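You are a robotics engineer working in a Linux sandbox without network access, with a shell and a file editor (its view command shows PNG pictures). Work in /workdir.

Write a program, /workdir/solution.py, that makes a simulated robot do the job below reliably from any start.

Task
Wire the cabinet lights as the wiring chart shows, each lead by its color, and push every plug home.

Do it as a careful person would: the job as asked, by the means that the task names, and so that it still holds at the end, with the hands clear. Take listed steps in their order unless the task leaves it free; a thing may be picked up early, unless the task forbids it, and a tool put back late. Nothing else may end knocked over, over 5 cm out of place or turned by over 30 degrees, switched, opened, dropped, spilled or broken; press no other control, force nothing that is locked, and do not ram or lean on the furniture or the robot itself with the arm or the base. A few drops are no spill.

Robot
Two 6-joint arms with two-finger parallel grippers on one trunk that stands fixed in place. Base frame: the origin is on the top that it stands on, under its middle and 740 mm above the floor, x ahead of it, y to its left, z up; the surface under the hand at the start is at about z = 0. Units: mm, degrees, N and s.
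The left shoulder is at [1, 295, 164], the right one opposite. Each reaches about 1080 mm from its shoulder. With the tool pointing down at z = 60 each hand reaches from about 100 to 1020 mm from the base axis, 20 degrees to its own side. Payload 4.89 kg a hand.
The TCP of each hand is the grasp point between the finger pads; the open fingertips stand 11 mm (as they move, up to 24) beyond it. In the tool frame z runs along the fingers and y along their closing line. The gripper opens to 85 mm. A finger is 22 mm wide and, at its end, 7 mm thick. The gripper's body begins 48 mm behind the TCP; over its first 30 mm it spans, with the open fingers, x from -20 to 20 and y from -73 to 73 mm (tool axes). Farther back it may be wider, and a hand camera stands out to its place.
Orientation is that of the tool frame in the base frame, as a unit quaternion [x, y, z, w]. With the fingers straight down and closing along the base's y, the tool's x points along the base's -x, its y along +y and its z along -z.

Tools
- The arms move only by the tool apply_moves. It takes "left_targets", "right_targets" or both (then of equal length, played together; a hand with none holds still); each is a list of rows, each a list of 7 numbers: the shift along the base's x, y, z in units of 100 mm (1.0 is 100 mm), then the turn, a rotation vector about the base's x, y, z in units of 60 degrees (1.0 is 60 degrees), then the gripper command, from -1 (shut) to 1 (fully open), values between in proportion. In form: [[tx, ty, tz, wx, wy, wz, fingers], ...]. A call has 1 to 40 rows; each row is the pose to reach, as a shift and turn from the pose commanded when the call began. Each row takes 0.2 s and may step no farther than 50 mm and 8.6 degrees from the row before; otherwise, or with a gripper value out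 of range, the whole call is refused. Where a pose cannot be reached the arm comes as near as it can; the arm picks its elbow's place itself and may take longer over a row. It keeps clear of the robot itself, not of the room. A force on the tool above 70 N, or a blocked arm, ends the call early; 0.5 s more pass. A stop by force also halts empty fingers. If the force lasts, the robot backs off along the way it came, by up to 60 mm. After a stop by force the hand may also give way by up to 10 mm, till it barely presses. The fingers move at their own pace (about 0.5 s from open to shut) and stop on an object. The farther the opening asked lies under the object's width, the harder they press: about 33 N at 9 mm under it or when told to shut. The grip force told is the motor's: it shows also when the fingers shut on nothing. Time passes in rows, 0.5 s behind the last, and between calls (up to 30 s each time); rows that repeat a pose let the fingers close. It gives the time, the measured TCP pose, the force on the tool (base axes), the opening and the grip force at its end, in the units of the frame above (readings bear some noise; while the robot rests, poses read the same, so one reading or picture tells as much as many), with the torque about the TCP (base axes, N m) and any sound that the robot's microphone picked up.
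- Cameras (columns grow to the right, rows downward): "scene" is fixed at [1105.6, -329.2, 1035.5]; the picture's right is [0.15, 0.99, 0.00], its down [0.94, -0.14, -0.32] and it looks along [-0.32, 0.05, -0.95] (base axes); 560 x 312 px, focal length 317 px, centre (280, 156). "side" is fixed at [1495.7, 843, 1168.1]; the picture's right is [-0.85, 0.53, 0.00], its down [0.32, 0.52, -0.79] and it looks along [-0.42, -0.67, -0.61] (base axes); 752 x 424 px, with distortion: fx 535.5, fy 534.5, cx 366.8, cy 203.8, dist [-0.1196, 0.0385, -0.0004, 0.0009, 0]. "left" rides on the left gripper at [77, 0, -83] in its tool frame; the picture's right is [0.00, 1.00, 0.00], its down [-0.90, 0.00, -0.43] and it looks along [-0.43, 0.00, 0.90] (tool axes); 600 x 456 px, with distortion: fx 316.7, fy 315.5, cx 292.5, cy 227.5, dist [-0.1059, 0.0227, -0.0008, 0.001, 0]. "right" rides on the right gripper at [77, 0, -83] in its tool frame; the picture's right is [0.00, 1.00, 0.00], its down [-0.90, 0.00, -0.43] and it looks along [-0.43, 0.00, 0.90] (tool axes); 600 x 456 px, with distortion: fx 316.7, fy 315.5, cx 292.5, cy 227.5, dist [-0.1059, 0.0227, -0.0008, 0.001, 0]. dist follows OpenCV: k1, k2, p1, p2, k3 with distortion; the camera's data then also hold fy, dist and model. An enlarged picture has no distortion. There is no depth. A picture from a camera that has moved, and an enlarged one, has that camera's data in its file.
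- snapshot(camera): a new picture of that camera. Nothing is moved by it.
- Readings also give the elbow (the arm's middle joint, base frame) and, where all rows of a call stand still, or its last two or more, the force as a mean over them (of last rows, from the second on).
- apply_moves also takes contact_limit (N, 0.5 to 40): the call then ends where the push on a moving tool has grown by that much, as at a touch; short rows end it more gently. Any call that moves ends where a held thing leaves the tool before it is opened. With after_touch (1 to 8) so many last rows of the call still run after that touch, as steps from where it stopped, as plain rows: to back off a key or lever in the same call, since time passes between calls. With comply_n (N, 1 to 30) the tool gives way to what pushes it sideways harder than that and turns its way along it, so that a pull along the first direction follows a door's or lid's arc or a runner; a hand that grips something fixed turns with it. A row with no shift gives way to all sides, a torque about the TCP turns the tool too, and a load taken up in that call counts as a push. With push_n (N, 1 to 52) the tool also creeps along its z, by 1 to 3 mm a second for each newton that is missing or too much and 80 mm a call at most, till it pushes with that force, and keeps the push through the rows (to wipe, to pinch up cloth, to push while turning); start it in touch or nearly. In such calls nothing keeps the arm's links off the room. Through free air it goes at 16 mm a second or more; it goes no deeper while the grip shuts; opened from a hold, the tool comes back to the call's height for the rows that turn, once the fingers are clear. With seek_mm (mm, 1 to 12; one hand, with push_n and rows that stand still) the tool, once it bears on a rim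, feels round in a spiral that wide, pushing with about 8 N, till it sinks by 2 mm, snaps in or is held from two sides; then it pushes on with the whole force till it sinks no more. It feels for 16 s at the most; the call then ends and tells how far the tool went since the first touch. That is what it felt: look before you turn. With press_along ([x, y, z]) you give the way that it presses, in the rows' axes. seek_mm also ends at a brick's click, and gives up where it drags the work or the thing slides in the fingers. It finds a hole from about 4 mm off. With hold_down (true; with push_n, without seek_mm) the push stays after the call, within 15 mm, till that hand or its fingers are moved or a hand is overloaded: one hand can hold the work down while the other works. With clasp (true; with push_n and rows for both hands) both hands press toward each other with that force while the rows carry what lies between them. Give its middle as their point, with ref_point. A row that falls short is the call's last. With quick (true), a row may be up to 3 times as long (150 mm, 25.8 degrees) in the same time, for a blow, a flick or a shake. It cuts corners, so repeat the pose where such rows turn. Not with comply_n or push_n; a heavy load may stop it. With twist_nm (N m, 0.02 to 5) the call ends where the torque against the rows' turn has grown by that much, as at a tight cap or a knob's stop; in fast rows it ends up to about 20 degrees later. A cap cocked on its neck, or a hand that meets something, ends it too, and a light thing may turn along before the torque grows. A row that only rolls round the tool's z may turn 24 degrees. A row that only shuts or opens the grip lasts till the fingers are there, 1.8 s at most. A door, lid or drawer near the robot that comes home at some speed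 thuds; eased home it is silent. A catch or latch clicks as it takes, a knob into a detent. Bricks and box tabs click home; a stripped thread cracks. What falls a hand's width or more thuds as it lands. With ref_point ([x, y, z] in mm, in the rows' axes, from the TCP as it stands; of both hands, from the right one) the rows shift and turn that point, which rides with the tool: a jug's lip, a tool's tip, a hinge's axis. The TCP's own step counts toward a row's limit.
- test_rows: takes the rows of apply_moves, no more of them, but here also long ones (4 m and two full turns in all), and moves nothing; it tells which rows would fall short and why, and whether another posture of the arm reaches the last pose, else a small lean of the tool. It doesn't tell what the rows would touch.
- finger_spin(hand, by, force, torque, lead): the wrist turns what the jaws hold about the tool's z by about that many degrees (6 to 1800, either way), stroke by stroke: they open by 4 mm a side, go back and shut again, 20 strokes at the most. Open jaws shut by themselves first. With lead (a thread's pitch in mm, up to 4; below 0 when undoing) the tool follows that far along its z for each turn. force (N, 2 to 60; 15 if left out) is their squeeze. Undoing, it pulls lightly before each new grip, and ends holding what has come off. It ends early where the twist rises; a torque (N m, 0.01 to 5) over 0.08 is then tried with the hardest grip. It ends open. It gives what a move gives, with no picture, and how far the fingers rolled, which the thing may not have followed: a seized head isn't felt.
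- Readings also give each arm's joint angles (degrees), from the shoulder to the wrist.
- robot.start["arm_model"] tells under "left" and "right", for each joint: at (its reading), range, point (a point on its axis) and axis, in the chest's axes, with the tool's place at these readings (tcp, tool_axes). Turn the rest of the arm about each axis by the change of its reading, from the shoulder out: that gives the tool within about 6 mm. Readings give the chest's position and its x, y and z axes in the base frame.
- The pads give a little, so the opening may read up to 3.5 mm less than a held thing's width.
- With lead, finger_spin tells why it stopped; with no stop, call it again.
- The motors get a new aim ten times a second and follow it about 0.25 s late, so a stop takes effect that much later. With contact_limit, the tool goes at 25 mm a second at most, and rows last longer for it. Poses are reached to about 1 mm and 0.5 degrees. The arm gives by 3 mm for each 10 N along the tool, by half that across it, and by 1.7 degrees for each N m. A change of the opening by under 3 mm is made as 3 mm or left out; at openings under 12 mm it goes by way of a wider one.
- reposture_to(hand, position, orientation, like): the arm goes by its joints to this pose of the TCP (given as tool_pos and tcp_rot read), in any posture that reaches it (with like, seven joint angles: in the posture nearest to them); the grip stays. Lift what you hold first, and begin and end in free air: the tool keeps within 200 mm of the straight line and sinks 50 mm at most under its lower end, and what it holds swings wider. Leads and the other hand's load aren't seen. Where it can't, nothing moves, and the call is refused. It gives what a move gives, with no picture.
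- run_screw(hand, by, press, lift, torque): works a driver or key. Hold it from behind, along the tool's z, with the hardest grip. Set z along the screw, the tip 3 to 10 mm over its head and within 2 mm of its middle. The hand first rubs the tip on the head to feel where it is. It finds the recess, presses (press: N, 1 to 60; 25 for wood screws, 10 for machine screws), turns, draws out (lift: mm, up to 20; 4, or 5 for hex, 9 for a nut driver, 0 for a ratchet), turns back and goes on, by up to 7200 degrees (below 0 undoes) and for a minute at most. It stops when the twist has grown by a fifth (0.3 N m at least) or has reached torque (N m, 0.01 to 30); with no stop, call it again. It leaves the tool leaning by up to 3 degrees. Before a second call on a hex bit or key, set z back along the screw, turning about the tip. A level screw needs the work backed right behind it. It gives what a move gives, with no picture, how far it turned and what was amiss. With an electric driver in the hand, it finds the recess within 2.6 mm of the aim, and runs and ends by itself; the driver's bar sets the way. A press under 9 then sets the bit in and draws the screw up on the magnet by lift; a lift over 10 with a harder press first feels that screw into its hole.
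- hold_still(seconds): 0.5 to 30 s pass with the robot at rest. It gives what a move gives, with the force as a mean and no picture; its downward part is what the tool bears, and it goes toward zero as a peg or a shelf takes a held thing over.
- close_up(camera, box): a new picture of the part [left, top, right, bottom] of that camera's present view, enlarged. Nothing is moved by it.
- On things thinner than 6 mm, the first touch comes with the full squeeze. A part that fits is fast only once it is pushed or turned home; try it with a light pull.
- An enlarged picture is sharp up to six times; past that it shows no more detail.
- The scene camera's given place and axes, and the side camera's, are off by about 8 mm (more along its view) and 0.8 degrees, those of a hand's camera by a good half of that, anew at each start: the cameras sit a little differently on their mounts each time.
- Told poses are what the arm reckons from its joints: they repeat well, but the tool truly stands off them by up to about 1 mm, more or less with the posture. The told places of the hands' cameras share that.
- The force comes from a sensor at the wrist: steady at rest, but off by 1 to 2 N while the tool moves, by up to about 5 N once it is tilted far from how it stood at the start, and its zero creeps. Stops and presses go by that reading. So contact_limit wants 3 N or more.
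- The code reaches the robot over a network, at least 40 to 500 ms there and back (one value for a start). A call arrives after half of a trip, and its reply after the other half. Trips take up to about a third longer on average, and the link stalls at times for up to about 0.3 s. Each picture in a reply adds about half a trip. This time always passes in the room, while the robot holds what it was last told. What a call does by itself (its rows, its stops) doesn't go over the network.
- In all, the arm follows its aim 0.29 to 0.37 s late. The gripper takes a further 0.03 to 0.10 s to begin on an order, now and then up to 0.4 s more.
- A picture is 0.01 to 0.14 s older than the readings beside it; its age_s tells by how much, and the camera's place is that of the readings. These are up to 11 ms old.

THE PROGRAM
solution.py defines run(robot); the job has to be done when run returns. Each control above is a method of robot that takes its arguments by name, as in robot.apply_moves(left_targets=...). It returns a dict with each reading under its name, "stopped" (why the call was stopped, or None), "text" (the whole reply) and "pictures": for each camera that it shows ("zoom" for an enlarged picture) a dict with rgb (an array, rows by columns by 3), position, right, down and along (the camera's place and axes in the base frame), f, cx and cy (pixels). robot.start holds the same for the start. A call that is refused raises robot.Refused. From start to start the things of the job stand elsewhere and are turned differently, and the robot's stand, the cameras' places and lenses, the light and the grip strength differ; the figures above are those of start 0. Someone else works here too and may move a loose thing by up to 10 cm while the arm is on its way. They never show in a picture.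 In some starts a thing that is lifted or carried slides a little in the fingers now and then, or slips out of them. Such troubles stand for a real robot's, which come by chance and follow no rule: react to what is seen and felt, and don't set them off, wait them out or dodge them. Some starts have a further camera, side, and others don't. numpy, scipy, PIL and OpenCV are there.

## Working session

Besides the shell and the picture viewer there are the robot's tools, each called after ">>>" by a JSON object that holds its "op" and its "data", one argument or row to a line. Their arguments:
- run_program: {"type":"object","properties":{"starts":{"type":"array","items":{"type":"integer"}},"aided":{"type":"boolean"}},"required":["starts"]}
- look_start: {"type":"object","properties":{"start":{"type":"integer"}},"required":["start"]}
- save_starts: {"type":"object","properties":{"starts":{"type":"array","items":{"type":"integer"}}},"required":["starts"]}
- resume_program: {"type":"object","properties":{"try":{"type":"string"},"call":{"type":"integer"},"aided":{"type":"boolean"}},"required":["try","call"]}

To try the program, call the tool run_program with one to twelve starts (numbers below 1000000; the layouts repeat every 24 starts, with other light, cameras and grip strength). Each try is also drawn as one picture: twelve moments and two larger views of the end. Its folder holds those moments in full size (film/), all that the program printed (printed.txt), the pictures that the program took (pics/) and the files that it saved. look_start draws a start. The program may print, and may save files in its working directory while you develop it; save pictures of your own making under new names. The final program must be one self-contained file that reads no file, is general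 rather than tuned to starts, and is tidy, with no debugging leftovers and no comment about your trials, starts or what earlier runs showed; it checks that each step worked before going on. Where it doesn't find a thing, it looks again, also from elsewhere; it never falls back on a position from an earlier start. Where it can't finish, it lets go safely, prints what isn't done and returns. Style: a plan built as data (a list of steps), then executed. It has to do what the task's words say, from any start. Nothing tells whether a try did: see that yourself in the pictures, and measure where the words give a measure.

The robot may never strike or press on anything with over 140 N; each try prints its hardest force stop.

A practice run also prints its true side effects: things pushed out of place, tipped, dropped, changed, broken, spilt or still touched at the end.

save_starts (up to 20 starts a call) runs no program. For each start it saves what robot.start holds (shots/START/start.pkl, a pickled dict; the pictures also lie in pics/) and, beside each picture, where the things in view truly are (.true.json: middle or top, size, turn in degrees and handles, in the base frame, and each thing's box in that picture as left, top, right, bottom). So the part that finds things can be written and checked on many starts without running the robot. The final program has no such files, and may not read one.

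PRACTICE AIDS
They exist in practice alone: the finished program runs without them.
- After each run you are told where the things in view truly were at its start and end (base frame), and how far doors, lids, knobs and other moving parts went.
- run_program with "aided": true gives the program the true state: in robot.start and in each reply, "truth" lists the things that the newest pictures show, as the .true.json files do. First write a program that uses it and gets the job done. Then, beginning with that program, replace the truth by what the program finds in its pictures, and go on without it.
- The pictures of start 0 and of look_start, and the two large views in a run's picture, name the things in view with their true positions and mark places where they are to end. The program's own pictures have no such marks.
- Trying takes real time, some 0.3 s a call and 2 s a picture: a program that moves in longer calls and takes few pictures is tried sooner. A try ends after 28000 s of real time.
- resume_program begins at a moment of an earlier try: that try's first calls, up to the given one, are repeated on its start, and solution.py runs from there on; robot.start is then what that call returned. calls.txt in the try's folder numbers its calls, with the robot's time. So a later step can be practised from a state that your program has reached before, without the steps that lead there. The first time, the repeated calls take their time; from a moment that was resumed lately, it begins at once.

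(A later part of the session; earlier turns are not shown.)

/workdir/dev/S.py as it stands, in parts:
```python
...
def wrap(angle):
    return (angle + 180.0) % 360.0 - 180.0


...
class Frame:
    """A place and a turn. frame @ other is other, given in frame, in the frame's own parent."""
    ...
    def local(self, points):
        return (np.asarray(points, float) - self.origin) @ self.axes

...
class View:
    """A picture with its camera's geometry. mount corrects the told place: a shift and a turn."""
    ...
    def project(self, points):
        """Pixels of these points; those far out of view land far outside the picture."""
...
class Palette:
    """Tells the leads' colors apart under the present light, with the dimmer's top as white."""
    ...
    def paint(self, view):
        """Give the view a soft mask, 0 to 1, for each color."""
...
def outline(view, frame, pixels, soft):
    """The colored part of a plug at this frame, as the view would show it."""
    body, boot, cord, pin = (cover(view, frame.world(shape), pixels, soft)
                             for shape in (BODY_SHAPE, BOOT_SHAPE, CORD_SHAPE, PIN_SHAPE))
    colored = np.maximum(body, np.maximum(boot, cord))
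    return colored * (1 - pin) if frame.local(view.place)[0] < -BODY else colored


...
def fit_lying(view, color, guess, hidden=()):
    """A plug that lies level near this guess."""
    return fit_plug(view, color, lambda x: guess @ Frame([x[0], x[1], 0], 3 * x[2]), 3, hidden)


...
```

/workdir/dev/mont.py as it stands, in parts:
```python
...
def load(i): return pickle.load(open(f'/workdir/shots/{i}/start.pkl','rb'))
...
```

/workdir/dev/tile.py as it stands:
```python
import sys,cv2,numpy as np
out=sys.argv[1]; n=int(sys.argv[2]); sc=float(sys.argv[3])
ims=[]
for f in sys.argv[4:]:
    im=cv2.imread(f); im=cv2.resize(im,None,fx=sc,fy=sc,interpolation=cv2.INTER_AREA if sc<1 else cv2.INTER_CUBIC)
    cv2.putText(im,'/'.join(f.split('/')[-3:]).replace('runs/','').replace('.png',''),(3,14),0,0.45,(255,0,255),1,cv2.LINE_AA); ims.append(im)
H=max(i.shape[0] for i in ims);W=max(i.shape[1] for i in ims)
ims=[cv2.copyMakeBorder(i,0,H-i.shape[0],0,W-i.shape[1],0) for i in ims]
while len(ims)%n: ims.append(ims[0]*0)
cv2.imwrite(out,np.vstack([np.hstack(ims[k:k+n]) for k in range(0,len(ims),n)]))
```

```bash
cd /workdir && python dev/tile.py dev/t.png 3 0.8 runs/008_start9/pics/*_right.png && ls runs/008_start9/pics runs/008_start9/film runs/006_start0/pics && cat runs/006_start0/calls.txt | cut -c1-200 | head -70
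```

```text
runs/006_start0/pics:
000_left.json
000_left.png
000_right.json
000_right.png
000_scene.json
000_scene.png
000_side.json
000_side.png
002_right.json
002_right.png
003_zoom.json
003_zoom.png
008_right.json
008_right.png
009_zoom.json
009_zoom.png
012_right.json
012_right.png
013_zoom.json
013_zoom.png
015_right.json
015_right.png
016_zoom.json
016_zoom.png
039_right.json
039_right.png
040_zoom.json
040_zoom.png
043_right.json
043_right.png
045_zoom.json
045_zoom.png
046_zoom.json
046_zoom.png

runs/008_start9/film:
00_0s.png
01_8s.png
02_8s.png
03_14s.png
04_14s.png
05_19s.png
06_19s.png
07_26s.png
08_26s.png
09_32s.png
10_32s.png
11_33s.png

runs/008_start9/pics:
000_left.json
000_left.png
000_right.json
000_right.png
000_scene.json
000_scene.png
000_side.json
000_side.png
003_right.json
003_right.png
006_right.json
006_right.png
008_right.json
008_right.png
011_right.json
011_right.png
013_right.json
013_right.png
016_right.json
016_right.png
018_right.json
018_right.png
022_right.json
022_right.png
025_right.json
025_right.png
1 3.7 s apply_moves
2 4.1 s snapshot
3 4.6 s close_up
4 7.2 s apply_moves
5 8.6 s apply_moves
6 10.6 s apply_moves
7 11.0 s snapshot
8 11.5 s close_up
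9 13.6 s apply_moves
10 13.9 s snapshot
11 14.5 s close_up
12 16.5 s apply_moves
13 16.9 s snapshot
14 17.4 s close_up
15 19.2 s apply_moves
16 20.9 s apply_moves
17 22.5 s apply_moves
18 24.1 s apply_moves
19 25.8 s apply_moves
20 27.4 s apply_moves
21 29.1 s apply_moves
22 30.7 s apply_moves
23 32.3 s apply_moves
24 34.0 s apply_moves
25 35.6 s apply_moves
26 37.2 s apply_moves
27 38.9 s apply_moves
28 40.5 s apply_moves
29 42.1 s apply_moves
30 43.8 s apply_moves
31 45.4 s apply_moves
32 45.8 s snapshot
33 46.3 s close_up
34 49.0 s apply_moves
35 50.4 s apply_moves
36 50.7 s snapshot
37 51.3 s close_up
38 51.8 s close_up
```

View /workdir/dev/t.png

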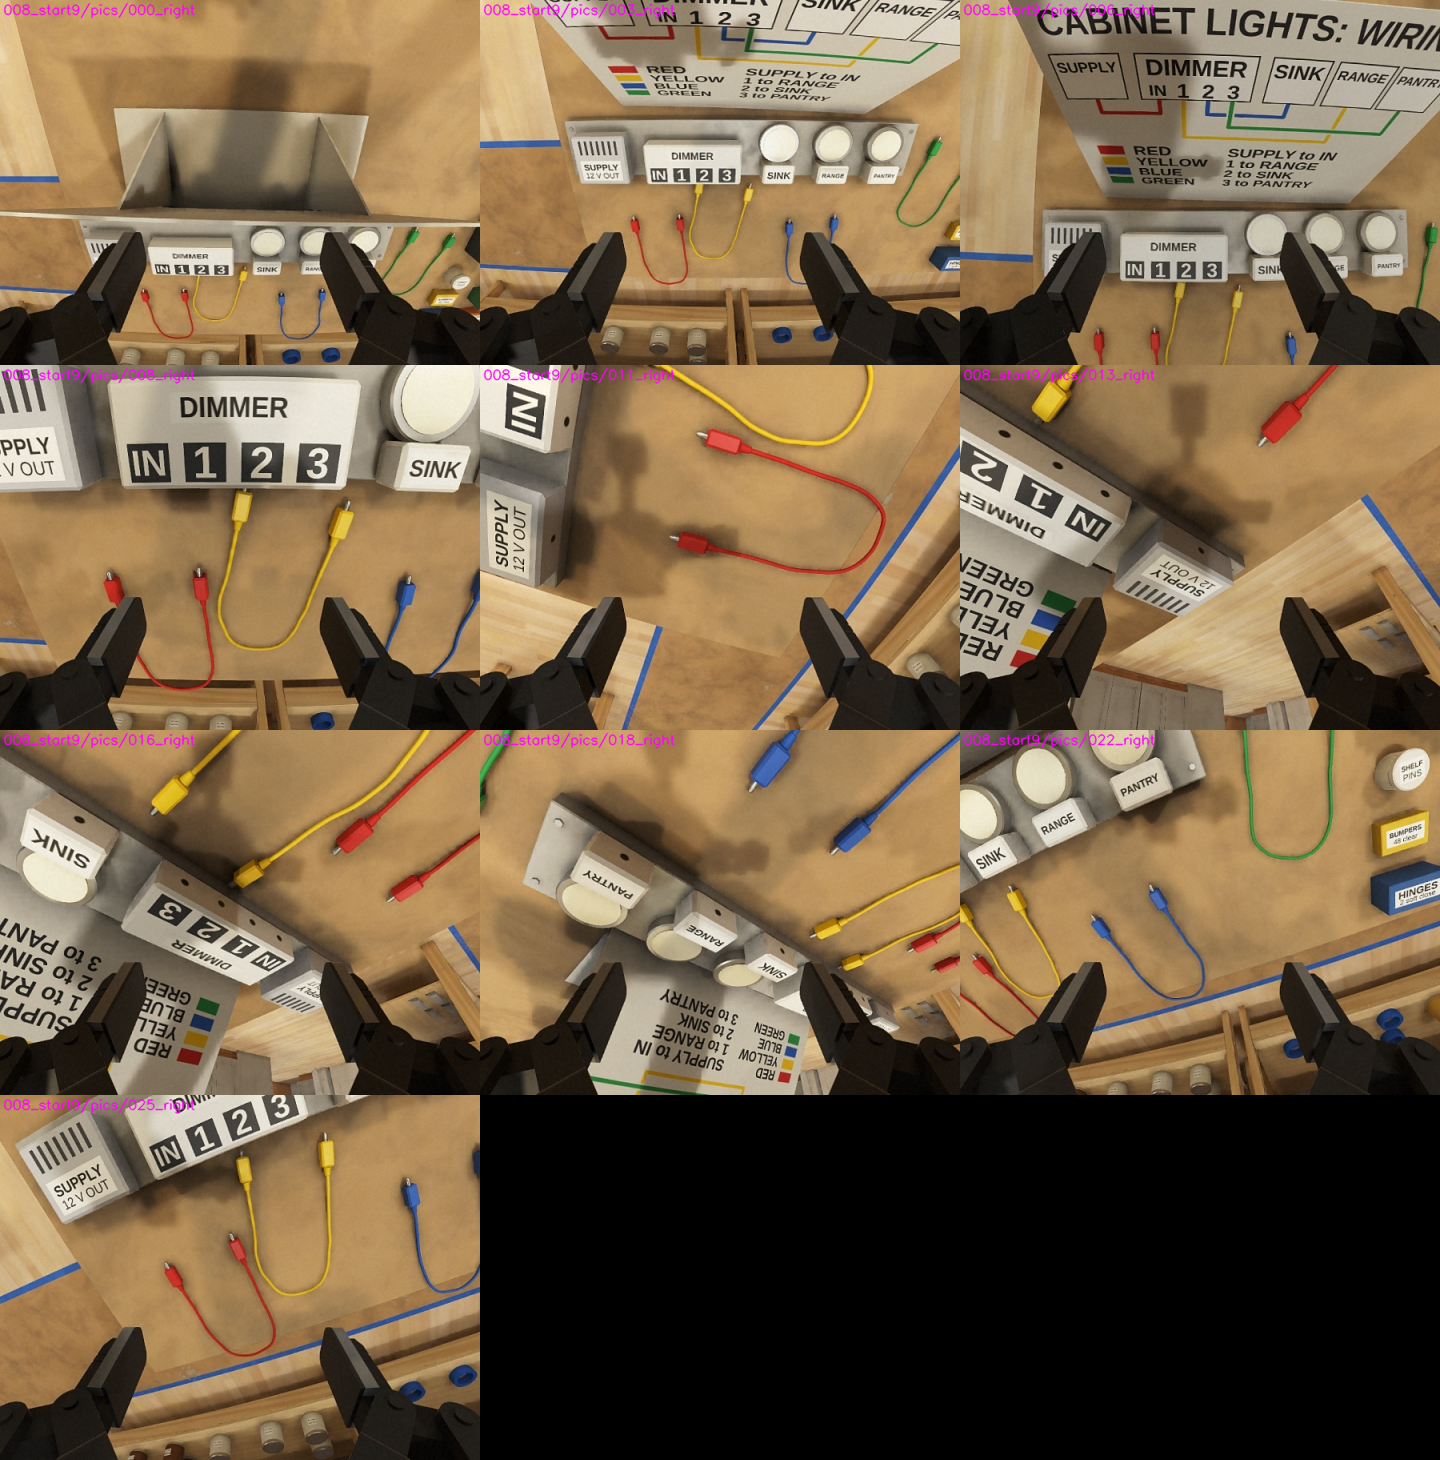

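View /workdir/dev/m1.png

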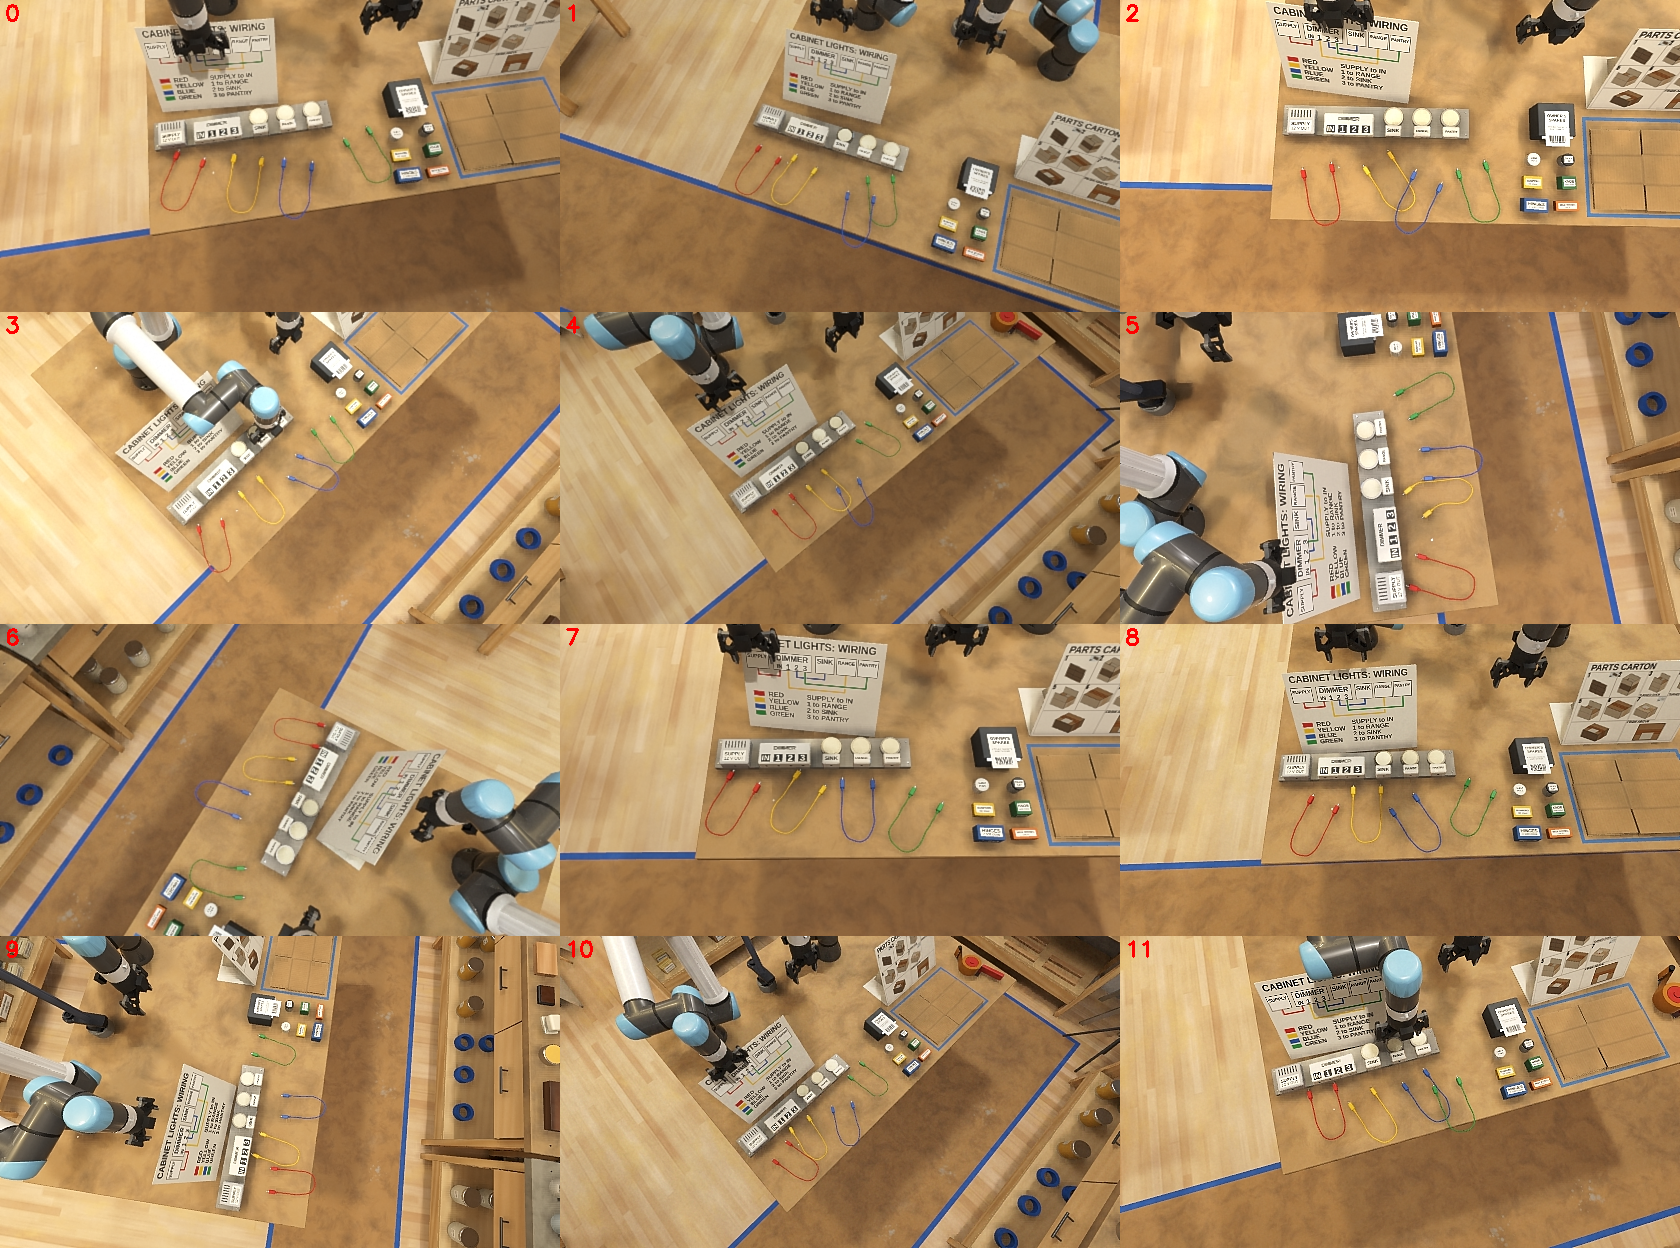

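```bash
cd /workdir && python dev/tile.py dev/t.png 4 0.6 runs/006_start0/pics/0{08_right,09_zoom,12_right,13_zoom,15_right,16_zoom,39_right,40_zoom,43_right,45_zoom,46_zoom}.png && python -c "
import pickle,json
s=pickle.load(open('shots/0/start.pkl','rb'))
print(json.dumps(s['arm_model']['right'])); print(s.keys())
"; cat runs/006_start0/pics/046_zoom.json; cat dev/e3.py dev/base.py
```

```text
{"at": [-20.59, -3.82, 0.0, 102.52, 98.56, 89.85, -20.46], "range": [[-170.0, 170.0], [-95.0, 112.0], [0.0, 0.0], [2.0, 164.0], [-66.0, 273.0], [-170.0, 170.0], [-175.0, 175.0]], "point": [[60.0, -420.0, 0.0], [108.5, -290.8, 0.0], [108.5, -290.8, 0.0], [36.0, -403.5, 424.1], [398.7, -539.8, 364.8], [443.4, -420.9, 364.8], [536.8, -455.7, 264.5]], "axis": [[0.0, 0.0, 1.0], [0.3517, 0.9361, 0.0], [0.0, 0.0, 0.0], [0.3517, 0.9361, 0.0], [-0.3517, -0.9361, 0.0], [-0.9361, 0.3517, 0.0025], [-0.0015, 0.0033, -1.0]], "slides": [false, false, false, false, false, false, false], "tcp": [536.6, -455.3, 122.5], "tool_axes": [[-1.0, 0.0023, 0.0015], [0.0023, 1.0, 0.0033], [-0.0015, 0.0033, -1.0]]}
dict_keys(['stopped', 'text', 'time_s', 'left_tool_pos', 'left_tcp_rot', 'left_contact_force', 'left_moment', 'left_opening', 'left_gripper_force', 'left_joint angles', 'left_elbow', 'right_tool_pos', 'right_tcp_rot', 'right_contact_force', 'right_moment', 'right_opening', 'right_gripper_force', 'right_joint angles', 'right_elbow', 'chest position', 'chest axes', 'pictures', 'arm_model'])
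{"position": [1495.7, 843.0, 1168.1], "right": [-0.8482, 0.5297, 0.0], "down": [0.3235, 0.518, -0.7919], "along": [-0.4194, -0.6717, -0.6107], "f": 2034.7, "cx": 421.3, "cy": 243.8, "age_s": 0.034}def run(robot):
    a=Arm(robot); k=[0]
    def snap(*boxes):
        r=robot.snapshot(camera='right'); save('v%02d'%k[0],r,'right'); plugs(r)
        for j,b in enumerate(boxes): save('v%02d_%d'%(k[0],j),robot.close_up(camera='right',box=b),'zoom')
        k[0]+=1
    u=np.array([np.cos(np.radians(-16)),np.sin(np.radians(-16)),0])
    g=np.array([754,-434.5,0])+3*u
    Z=np.array([0,0,1.])
    a.go(([620,-455,330],ori(0)),([720,-455,300],ori(0),26),(g+60*Z,ori(-16)),(g+32*Z,))
    snap([200,190,360,312])
    r=a.go((g+15*Z,),step=2,contact_limit=5); print(r['text'][:300])
    z=a.pos()[2]
    a.go((g+(z+2)*Z,),hold=1)
    r=a.go((None,None,0),hold=3)
    snap([200,190,360,312])
    a.go((g+80*Z,),([760,-493.1,80],ori(0)))
    snap([200,190,360,312])
    zz=36.2+(z+2-7)
    a.go(([690.2+10+17+6,-493.1,zz],),hold=2)
    snap([200,150,360,272])
    for d in [2,1,0,-1,-2,-3,-4,-5,-6,-7,-8,-9,-10,-11,-12,-13,-14]:
        r=a.go(([690.2+10+17+d,-493.1,zz],),hold=2)
        print(d,[l for l in r['text'].split('\n') if not l.startswith(('left','right','chest','time'))])
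        if r['right_contact_force'][0]>35: break
    snap([200,150,360,272])
    a.go((None,None,24),hold=3)
    a.go((a.p+60*Z,))
    snap([200,100,360,222])
    save('s',robot.close_up(camera='side',box=[280,140,430,250]),'zoom')
import numpy as np, pickle, cv2, time
from scipy.spatial.transform import Rotation as Rot
DOWN=Rot.from_quat([0,1,0,0])
def ori(yaw,pitch=0,roll=0):
    return Rot.from_euler('z',yaw,degrees=True)*Rot.from_euler('y',pitch,degrees=True)*Rot.from_euler('x',roll,degrees=True)*DOWN
class Arm:
    def __init__(s,robot,side='right'):
        s.robot=robot; s.side=side; s.r=robot.start; s.g=s.r[side+'_opening']/42.5-1; s.g=min(s.g,1); s.sync()
    def sync(s):
        s.p=s.pos(); s.R=s.rot()
    def pos(s): return np.array(s.r[s.side+'_tool_pos'],float)
    def rot(s): return Rot.from_quat(s.r[s.side+'_tcp_rot'])
    def go(s,*ways,step=40,turn=8,hold=0,**kw):
        rows=[];p=s.p;R=s.R;g=s.g
        for w in ways:
            q=np.array(w[0],float) if w[0] is not None else p
            Q=w[1] if len(w)>1 and w[1] is not None else R
            if len(w)>2 and w[2] is not None: g=w[2]/42.5-1
            rv=(Q*R.inv()).as_rotvec()
            n=max(1,int(np.ceil(np.linalg.norm(q-p)/step)),int(np.ceil(np.degrees(np.linalg.norm(rv))/turn)))
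            for i in range(1,n+1):
                rows.append((p+(q-p)*i/n,Rot.from_rotvec(rv*i/n)*R,g))
            p=q;R=Q
        rows+=[rows[-1]]*hold
        while rows:
            k=0
            while k<min(40,len(rows)) and (rows[k][1]*s.R.inv()).magnitude()<2.9: k+=1
            part,rows=rows[:k],rows[k:]
            t=[[*map(float,(a-s.p)/100),*map(float,(b*s.R.inv()).as_rotvec(degrees=True)/60),float(c)] for a,b,c in part]
            s.r=s.robot.apply_moves(**{s.side+'_targets':t},**kw)
            s.p,s.R,s.g=part[-1]
            if s.r['stopped']:
                print('STOPPED',s.r['stopped']); s.sync(); break
        e=s.pos()-s.p
        print('t',s.r['time_s'],'pos',s.pos(),'err',e.round(1),(s.rot()*s.R.inv()).as_rotvec(degrees=True).round(2),'F',s.r[s.side+'_contact_force'],'M',s.r[s.side+'_moment'],'open',s.r[s.side+'_opening'],s.r[s.side+'_gripper_force'],'j',s.r[s.side+'_joint angles'],list(s.r.get('pictures',{})))
        return s.r
OUT={}
def save(name,r,cam):
    p=dict(r['pictures'][cam]); p['read']={k:v for k,v in r.items() if k!='pictures'}; OUT[name]=p
    cv2.imwrite(name+'.png',p['rgb'][:,:,::-1]); pickle.dump(OUT,open('out.pkl','wb'))
def plugs(r):
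    for t in r.get('truth',[]):
        if 'plug' in t['name']: print('   ',t)
```

View /workdir/dev/t.png

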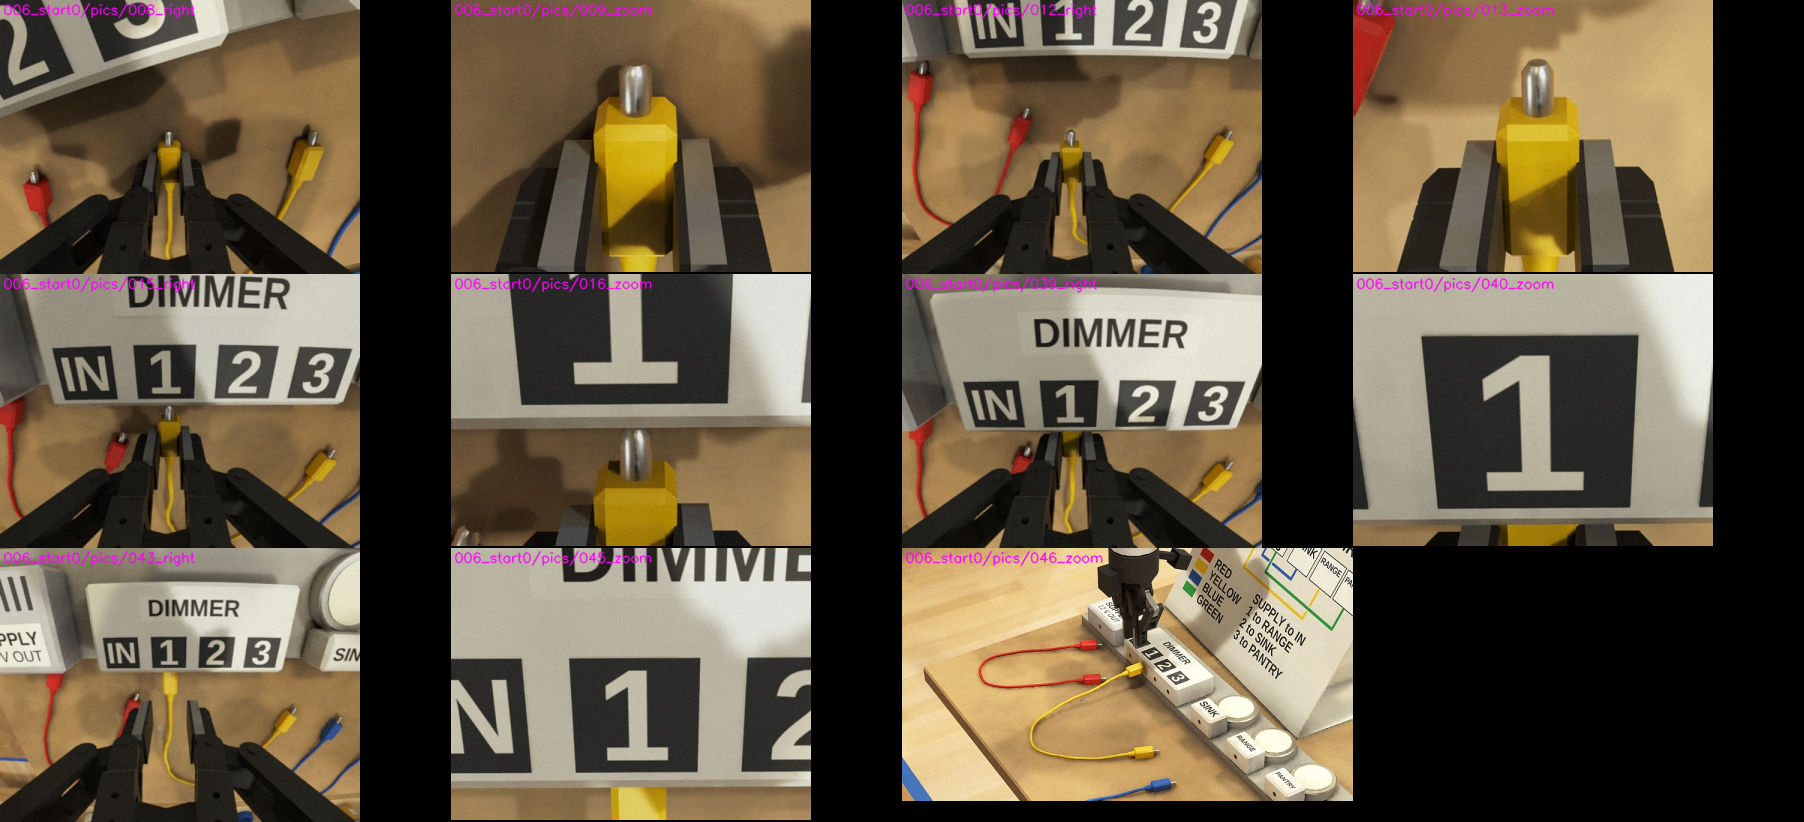

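```bash
cd /workdir/dev && cat > t4.py <<'EOF'
import pickle,numpy as np,time,cv2
import S
np.set_printoptions(suppress=True,precision=2,linewidth=170)
cal=pickle.load(open('/workdir/dev/cal.pkl','rb'))
ims=[]
for st in cal:
    O=pickle.load(open(f'/workdir/runs/008_start{st}/out.pkl','rb'))
    rail=S.Frame(cal[st][1],cal[st][2]); V={k:S.View(O[k],cal[st][0]) for k in O}
    pal=S.Palette(V['over'],rail)
    for k in ('p2','top','s0'):
        v=pal.paint(V[k]); out=[]
        for t in O[k]['truth']:
            if not t['name'].endswith(' plug'): continue
            g=S.Frame(t['centre'],t['yaw']-90); px=v.project(g.origin)
            if not(30<px[0]<570 and 30<px[1]<270): continue
            p=S.fit_lying(v,t['name'].split()[0],g)
            out.append(f"{t['name'][0]} {g.local(p.frame.origin)[:2].round(1)} {S.wrap(p.frame.yaw-g.yaw):.0f} {p.match:.2f}")
            if k=='top' and len(ims)<12:
                x,y=px.astype(int); pix=np.mgrid[x-30:x+30,y-30:y+30].reshape(2,-1).T
                d=S.outline(v,p.frame,pix,2).reshape(60,60).T; m=v.colors[p.color][y-30:y+30,x-30:x+30]
                ims.append(cv2.resize(np.vstack([v.rgb[y-30:y+30,x-30:x+30],np.stack([d,m,m],-1)*255]),None,fx=2.5,fy=2.5,interpolation=cv2.INTER_NEAREST))
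        print(st,k,out)
cv2.imwrite('t.png',np.hstack(ims)[:,:,::-1])
EOF
python t4.py
```

```text
13 p2 ['r [-1.2  0. ] 1 0.85', 'r [-1.   0.4] -1 0.85', 'y [-1.   1.1] -1 0.87', 'y [-1.   1.8] -1 0.91', 'b [-0.1  1.3] -1 0.90']
13 top ['y [-0.2  0.6] -0 0.88', 'y [-0.2  1.2] -1 0.92', 'b [0.  0.7] 0 0.91']
13 s0 ['r [-1.1  0.3] -0 0.88']
9 p2 ['r [0.3 1.4] 1 0.89', 'r [0.3 1.2] 1 0.86', 'y [-0.3  0.9] -1 0.84', 'y [-0.8  1.8] -1 0.88', 'b [0.4 1.2] -0 0.91']
9 top ['y [0.6 1. ] -1 0.86', 'y [-0.4  1.7] -1 0.92']
9 s0 ['r [0.4 1.7] 1 0.88', 'r [0.1 1.5] 0 0.88']
15 p2 ['r [-1.7 -1.3] 0 0.86', 'r [-2.  -1.5] 0 0.85', 'y [-0.2 -1.9] 0 0.82', 'y [-0.4 -1. ] -1 0.89', 'b [-0.9 -1.5] -1 0.90', 'b [-0.8 -0.5] -1 0.91']
15 top ['r [-1.9 -1.1] 1 0.89', 'r [-1.4 -1.3] 1 0.91', 'y [ 0.6 -1.5] -1 0.90', 'y [-0.5 -1.4] -0 0.92', 'b [-0.7 -1.6] -0 0.94']
15 s0 ['r [-1.8 -1.2] -1 0.86', 'r [-1.7 -1.1] -0 0.88']
4 p2 ['r [-0.1 -1.1] 0 0.87', 'r [-0.9 -1.2] 0 0.82', 'y [ 0.7 -0.5] -1 0.84', 'y [ 0.8 -0.4] -2 0.91', 'b [ 1.1 -0.7] -1 0.90', 'b [ 0.7 -0.2] -1 0.90']
4 top ['r [ 0.1 -1.4] 1 0.89', 'r [-0.1 -1.6] 0 0.86', 'y [ 1.2 -0.7] -1 0.90', 'y [ 1.2 -0.9] -1 0.90']
4 s0 ['r [ 0.2 -1.3] -0 0.88', 'r [-0.5 -1.2] -0 0.89']
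22 p2 ['r [-1.  -0.1] 0 0.88', 'r [-1.1 -0.1] 1 0.85', 'y [-0.8  0.6] -1 0.85', 'y [-1.3  0.2] -0 0.88', 'b [-0.7  1.7] -0 0.92']
22 top ['r [ 0.1 -0.4] 1 0.89', 'r [ 0.2 -0.2] 1 0.86', 'y [0.3 0.9] -0 0.90']
22 s0 ['r [-1.7 -0.4] 0 0.88', 'r [-1.9  0. ] 0 0.89']
6 p2 ['r [-1.2 -1.1] 1 0.81', 'r [-0.6 -0.6] 0 0.77', 'y [ 0.9 -0.8] 0 0.86', 'y [0.1 0.3] -1 0.90', 'b [ 0.5 -0.4] -1 0.85', 'b [ 1.5 -0.2] -2 0.88']
6 top ['r [-0.7 -0.9] 0 0.85', 'r [ 1.4 -0.8] 2 0.86', 'y [ 1.8 -1.2] 1 0.91', 'y [1.1 0.2] -1 0.92']
6 s0 ['r [-0.5 -0.7] -2 0.83', 'r [ 0.6 -0.1] -3 0.83'][ WARN:0@4.150] global loadsave.cpp:1063 imwrite_ Unsupported depth image for selected encoder is fallbacked to CV_8U.
```

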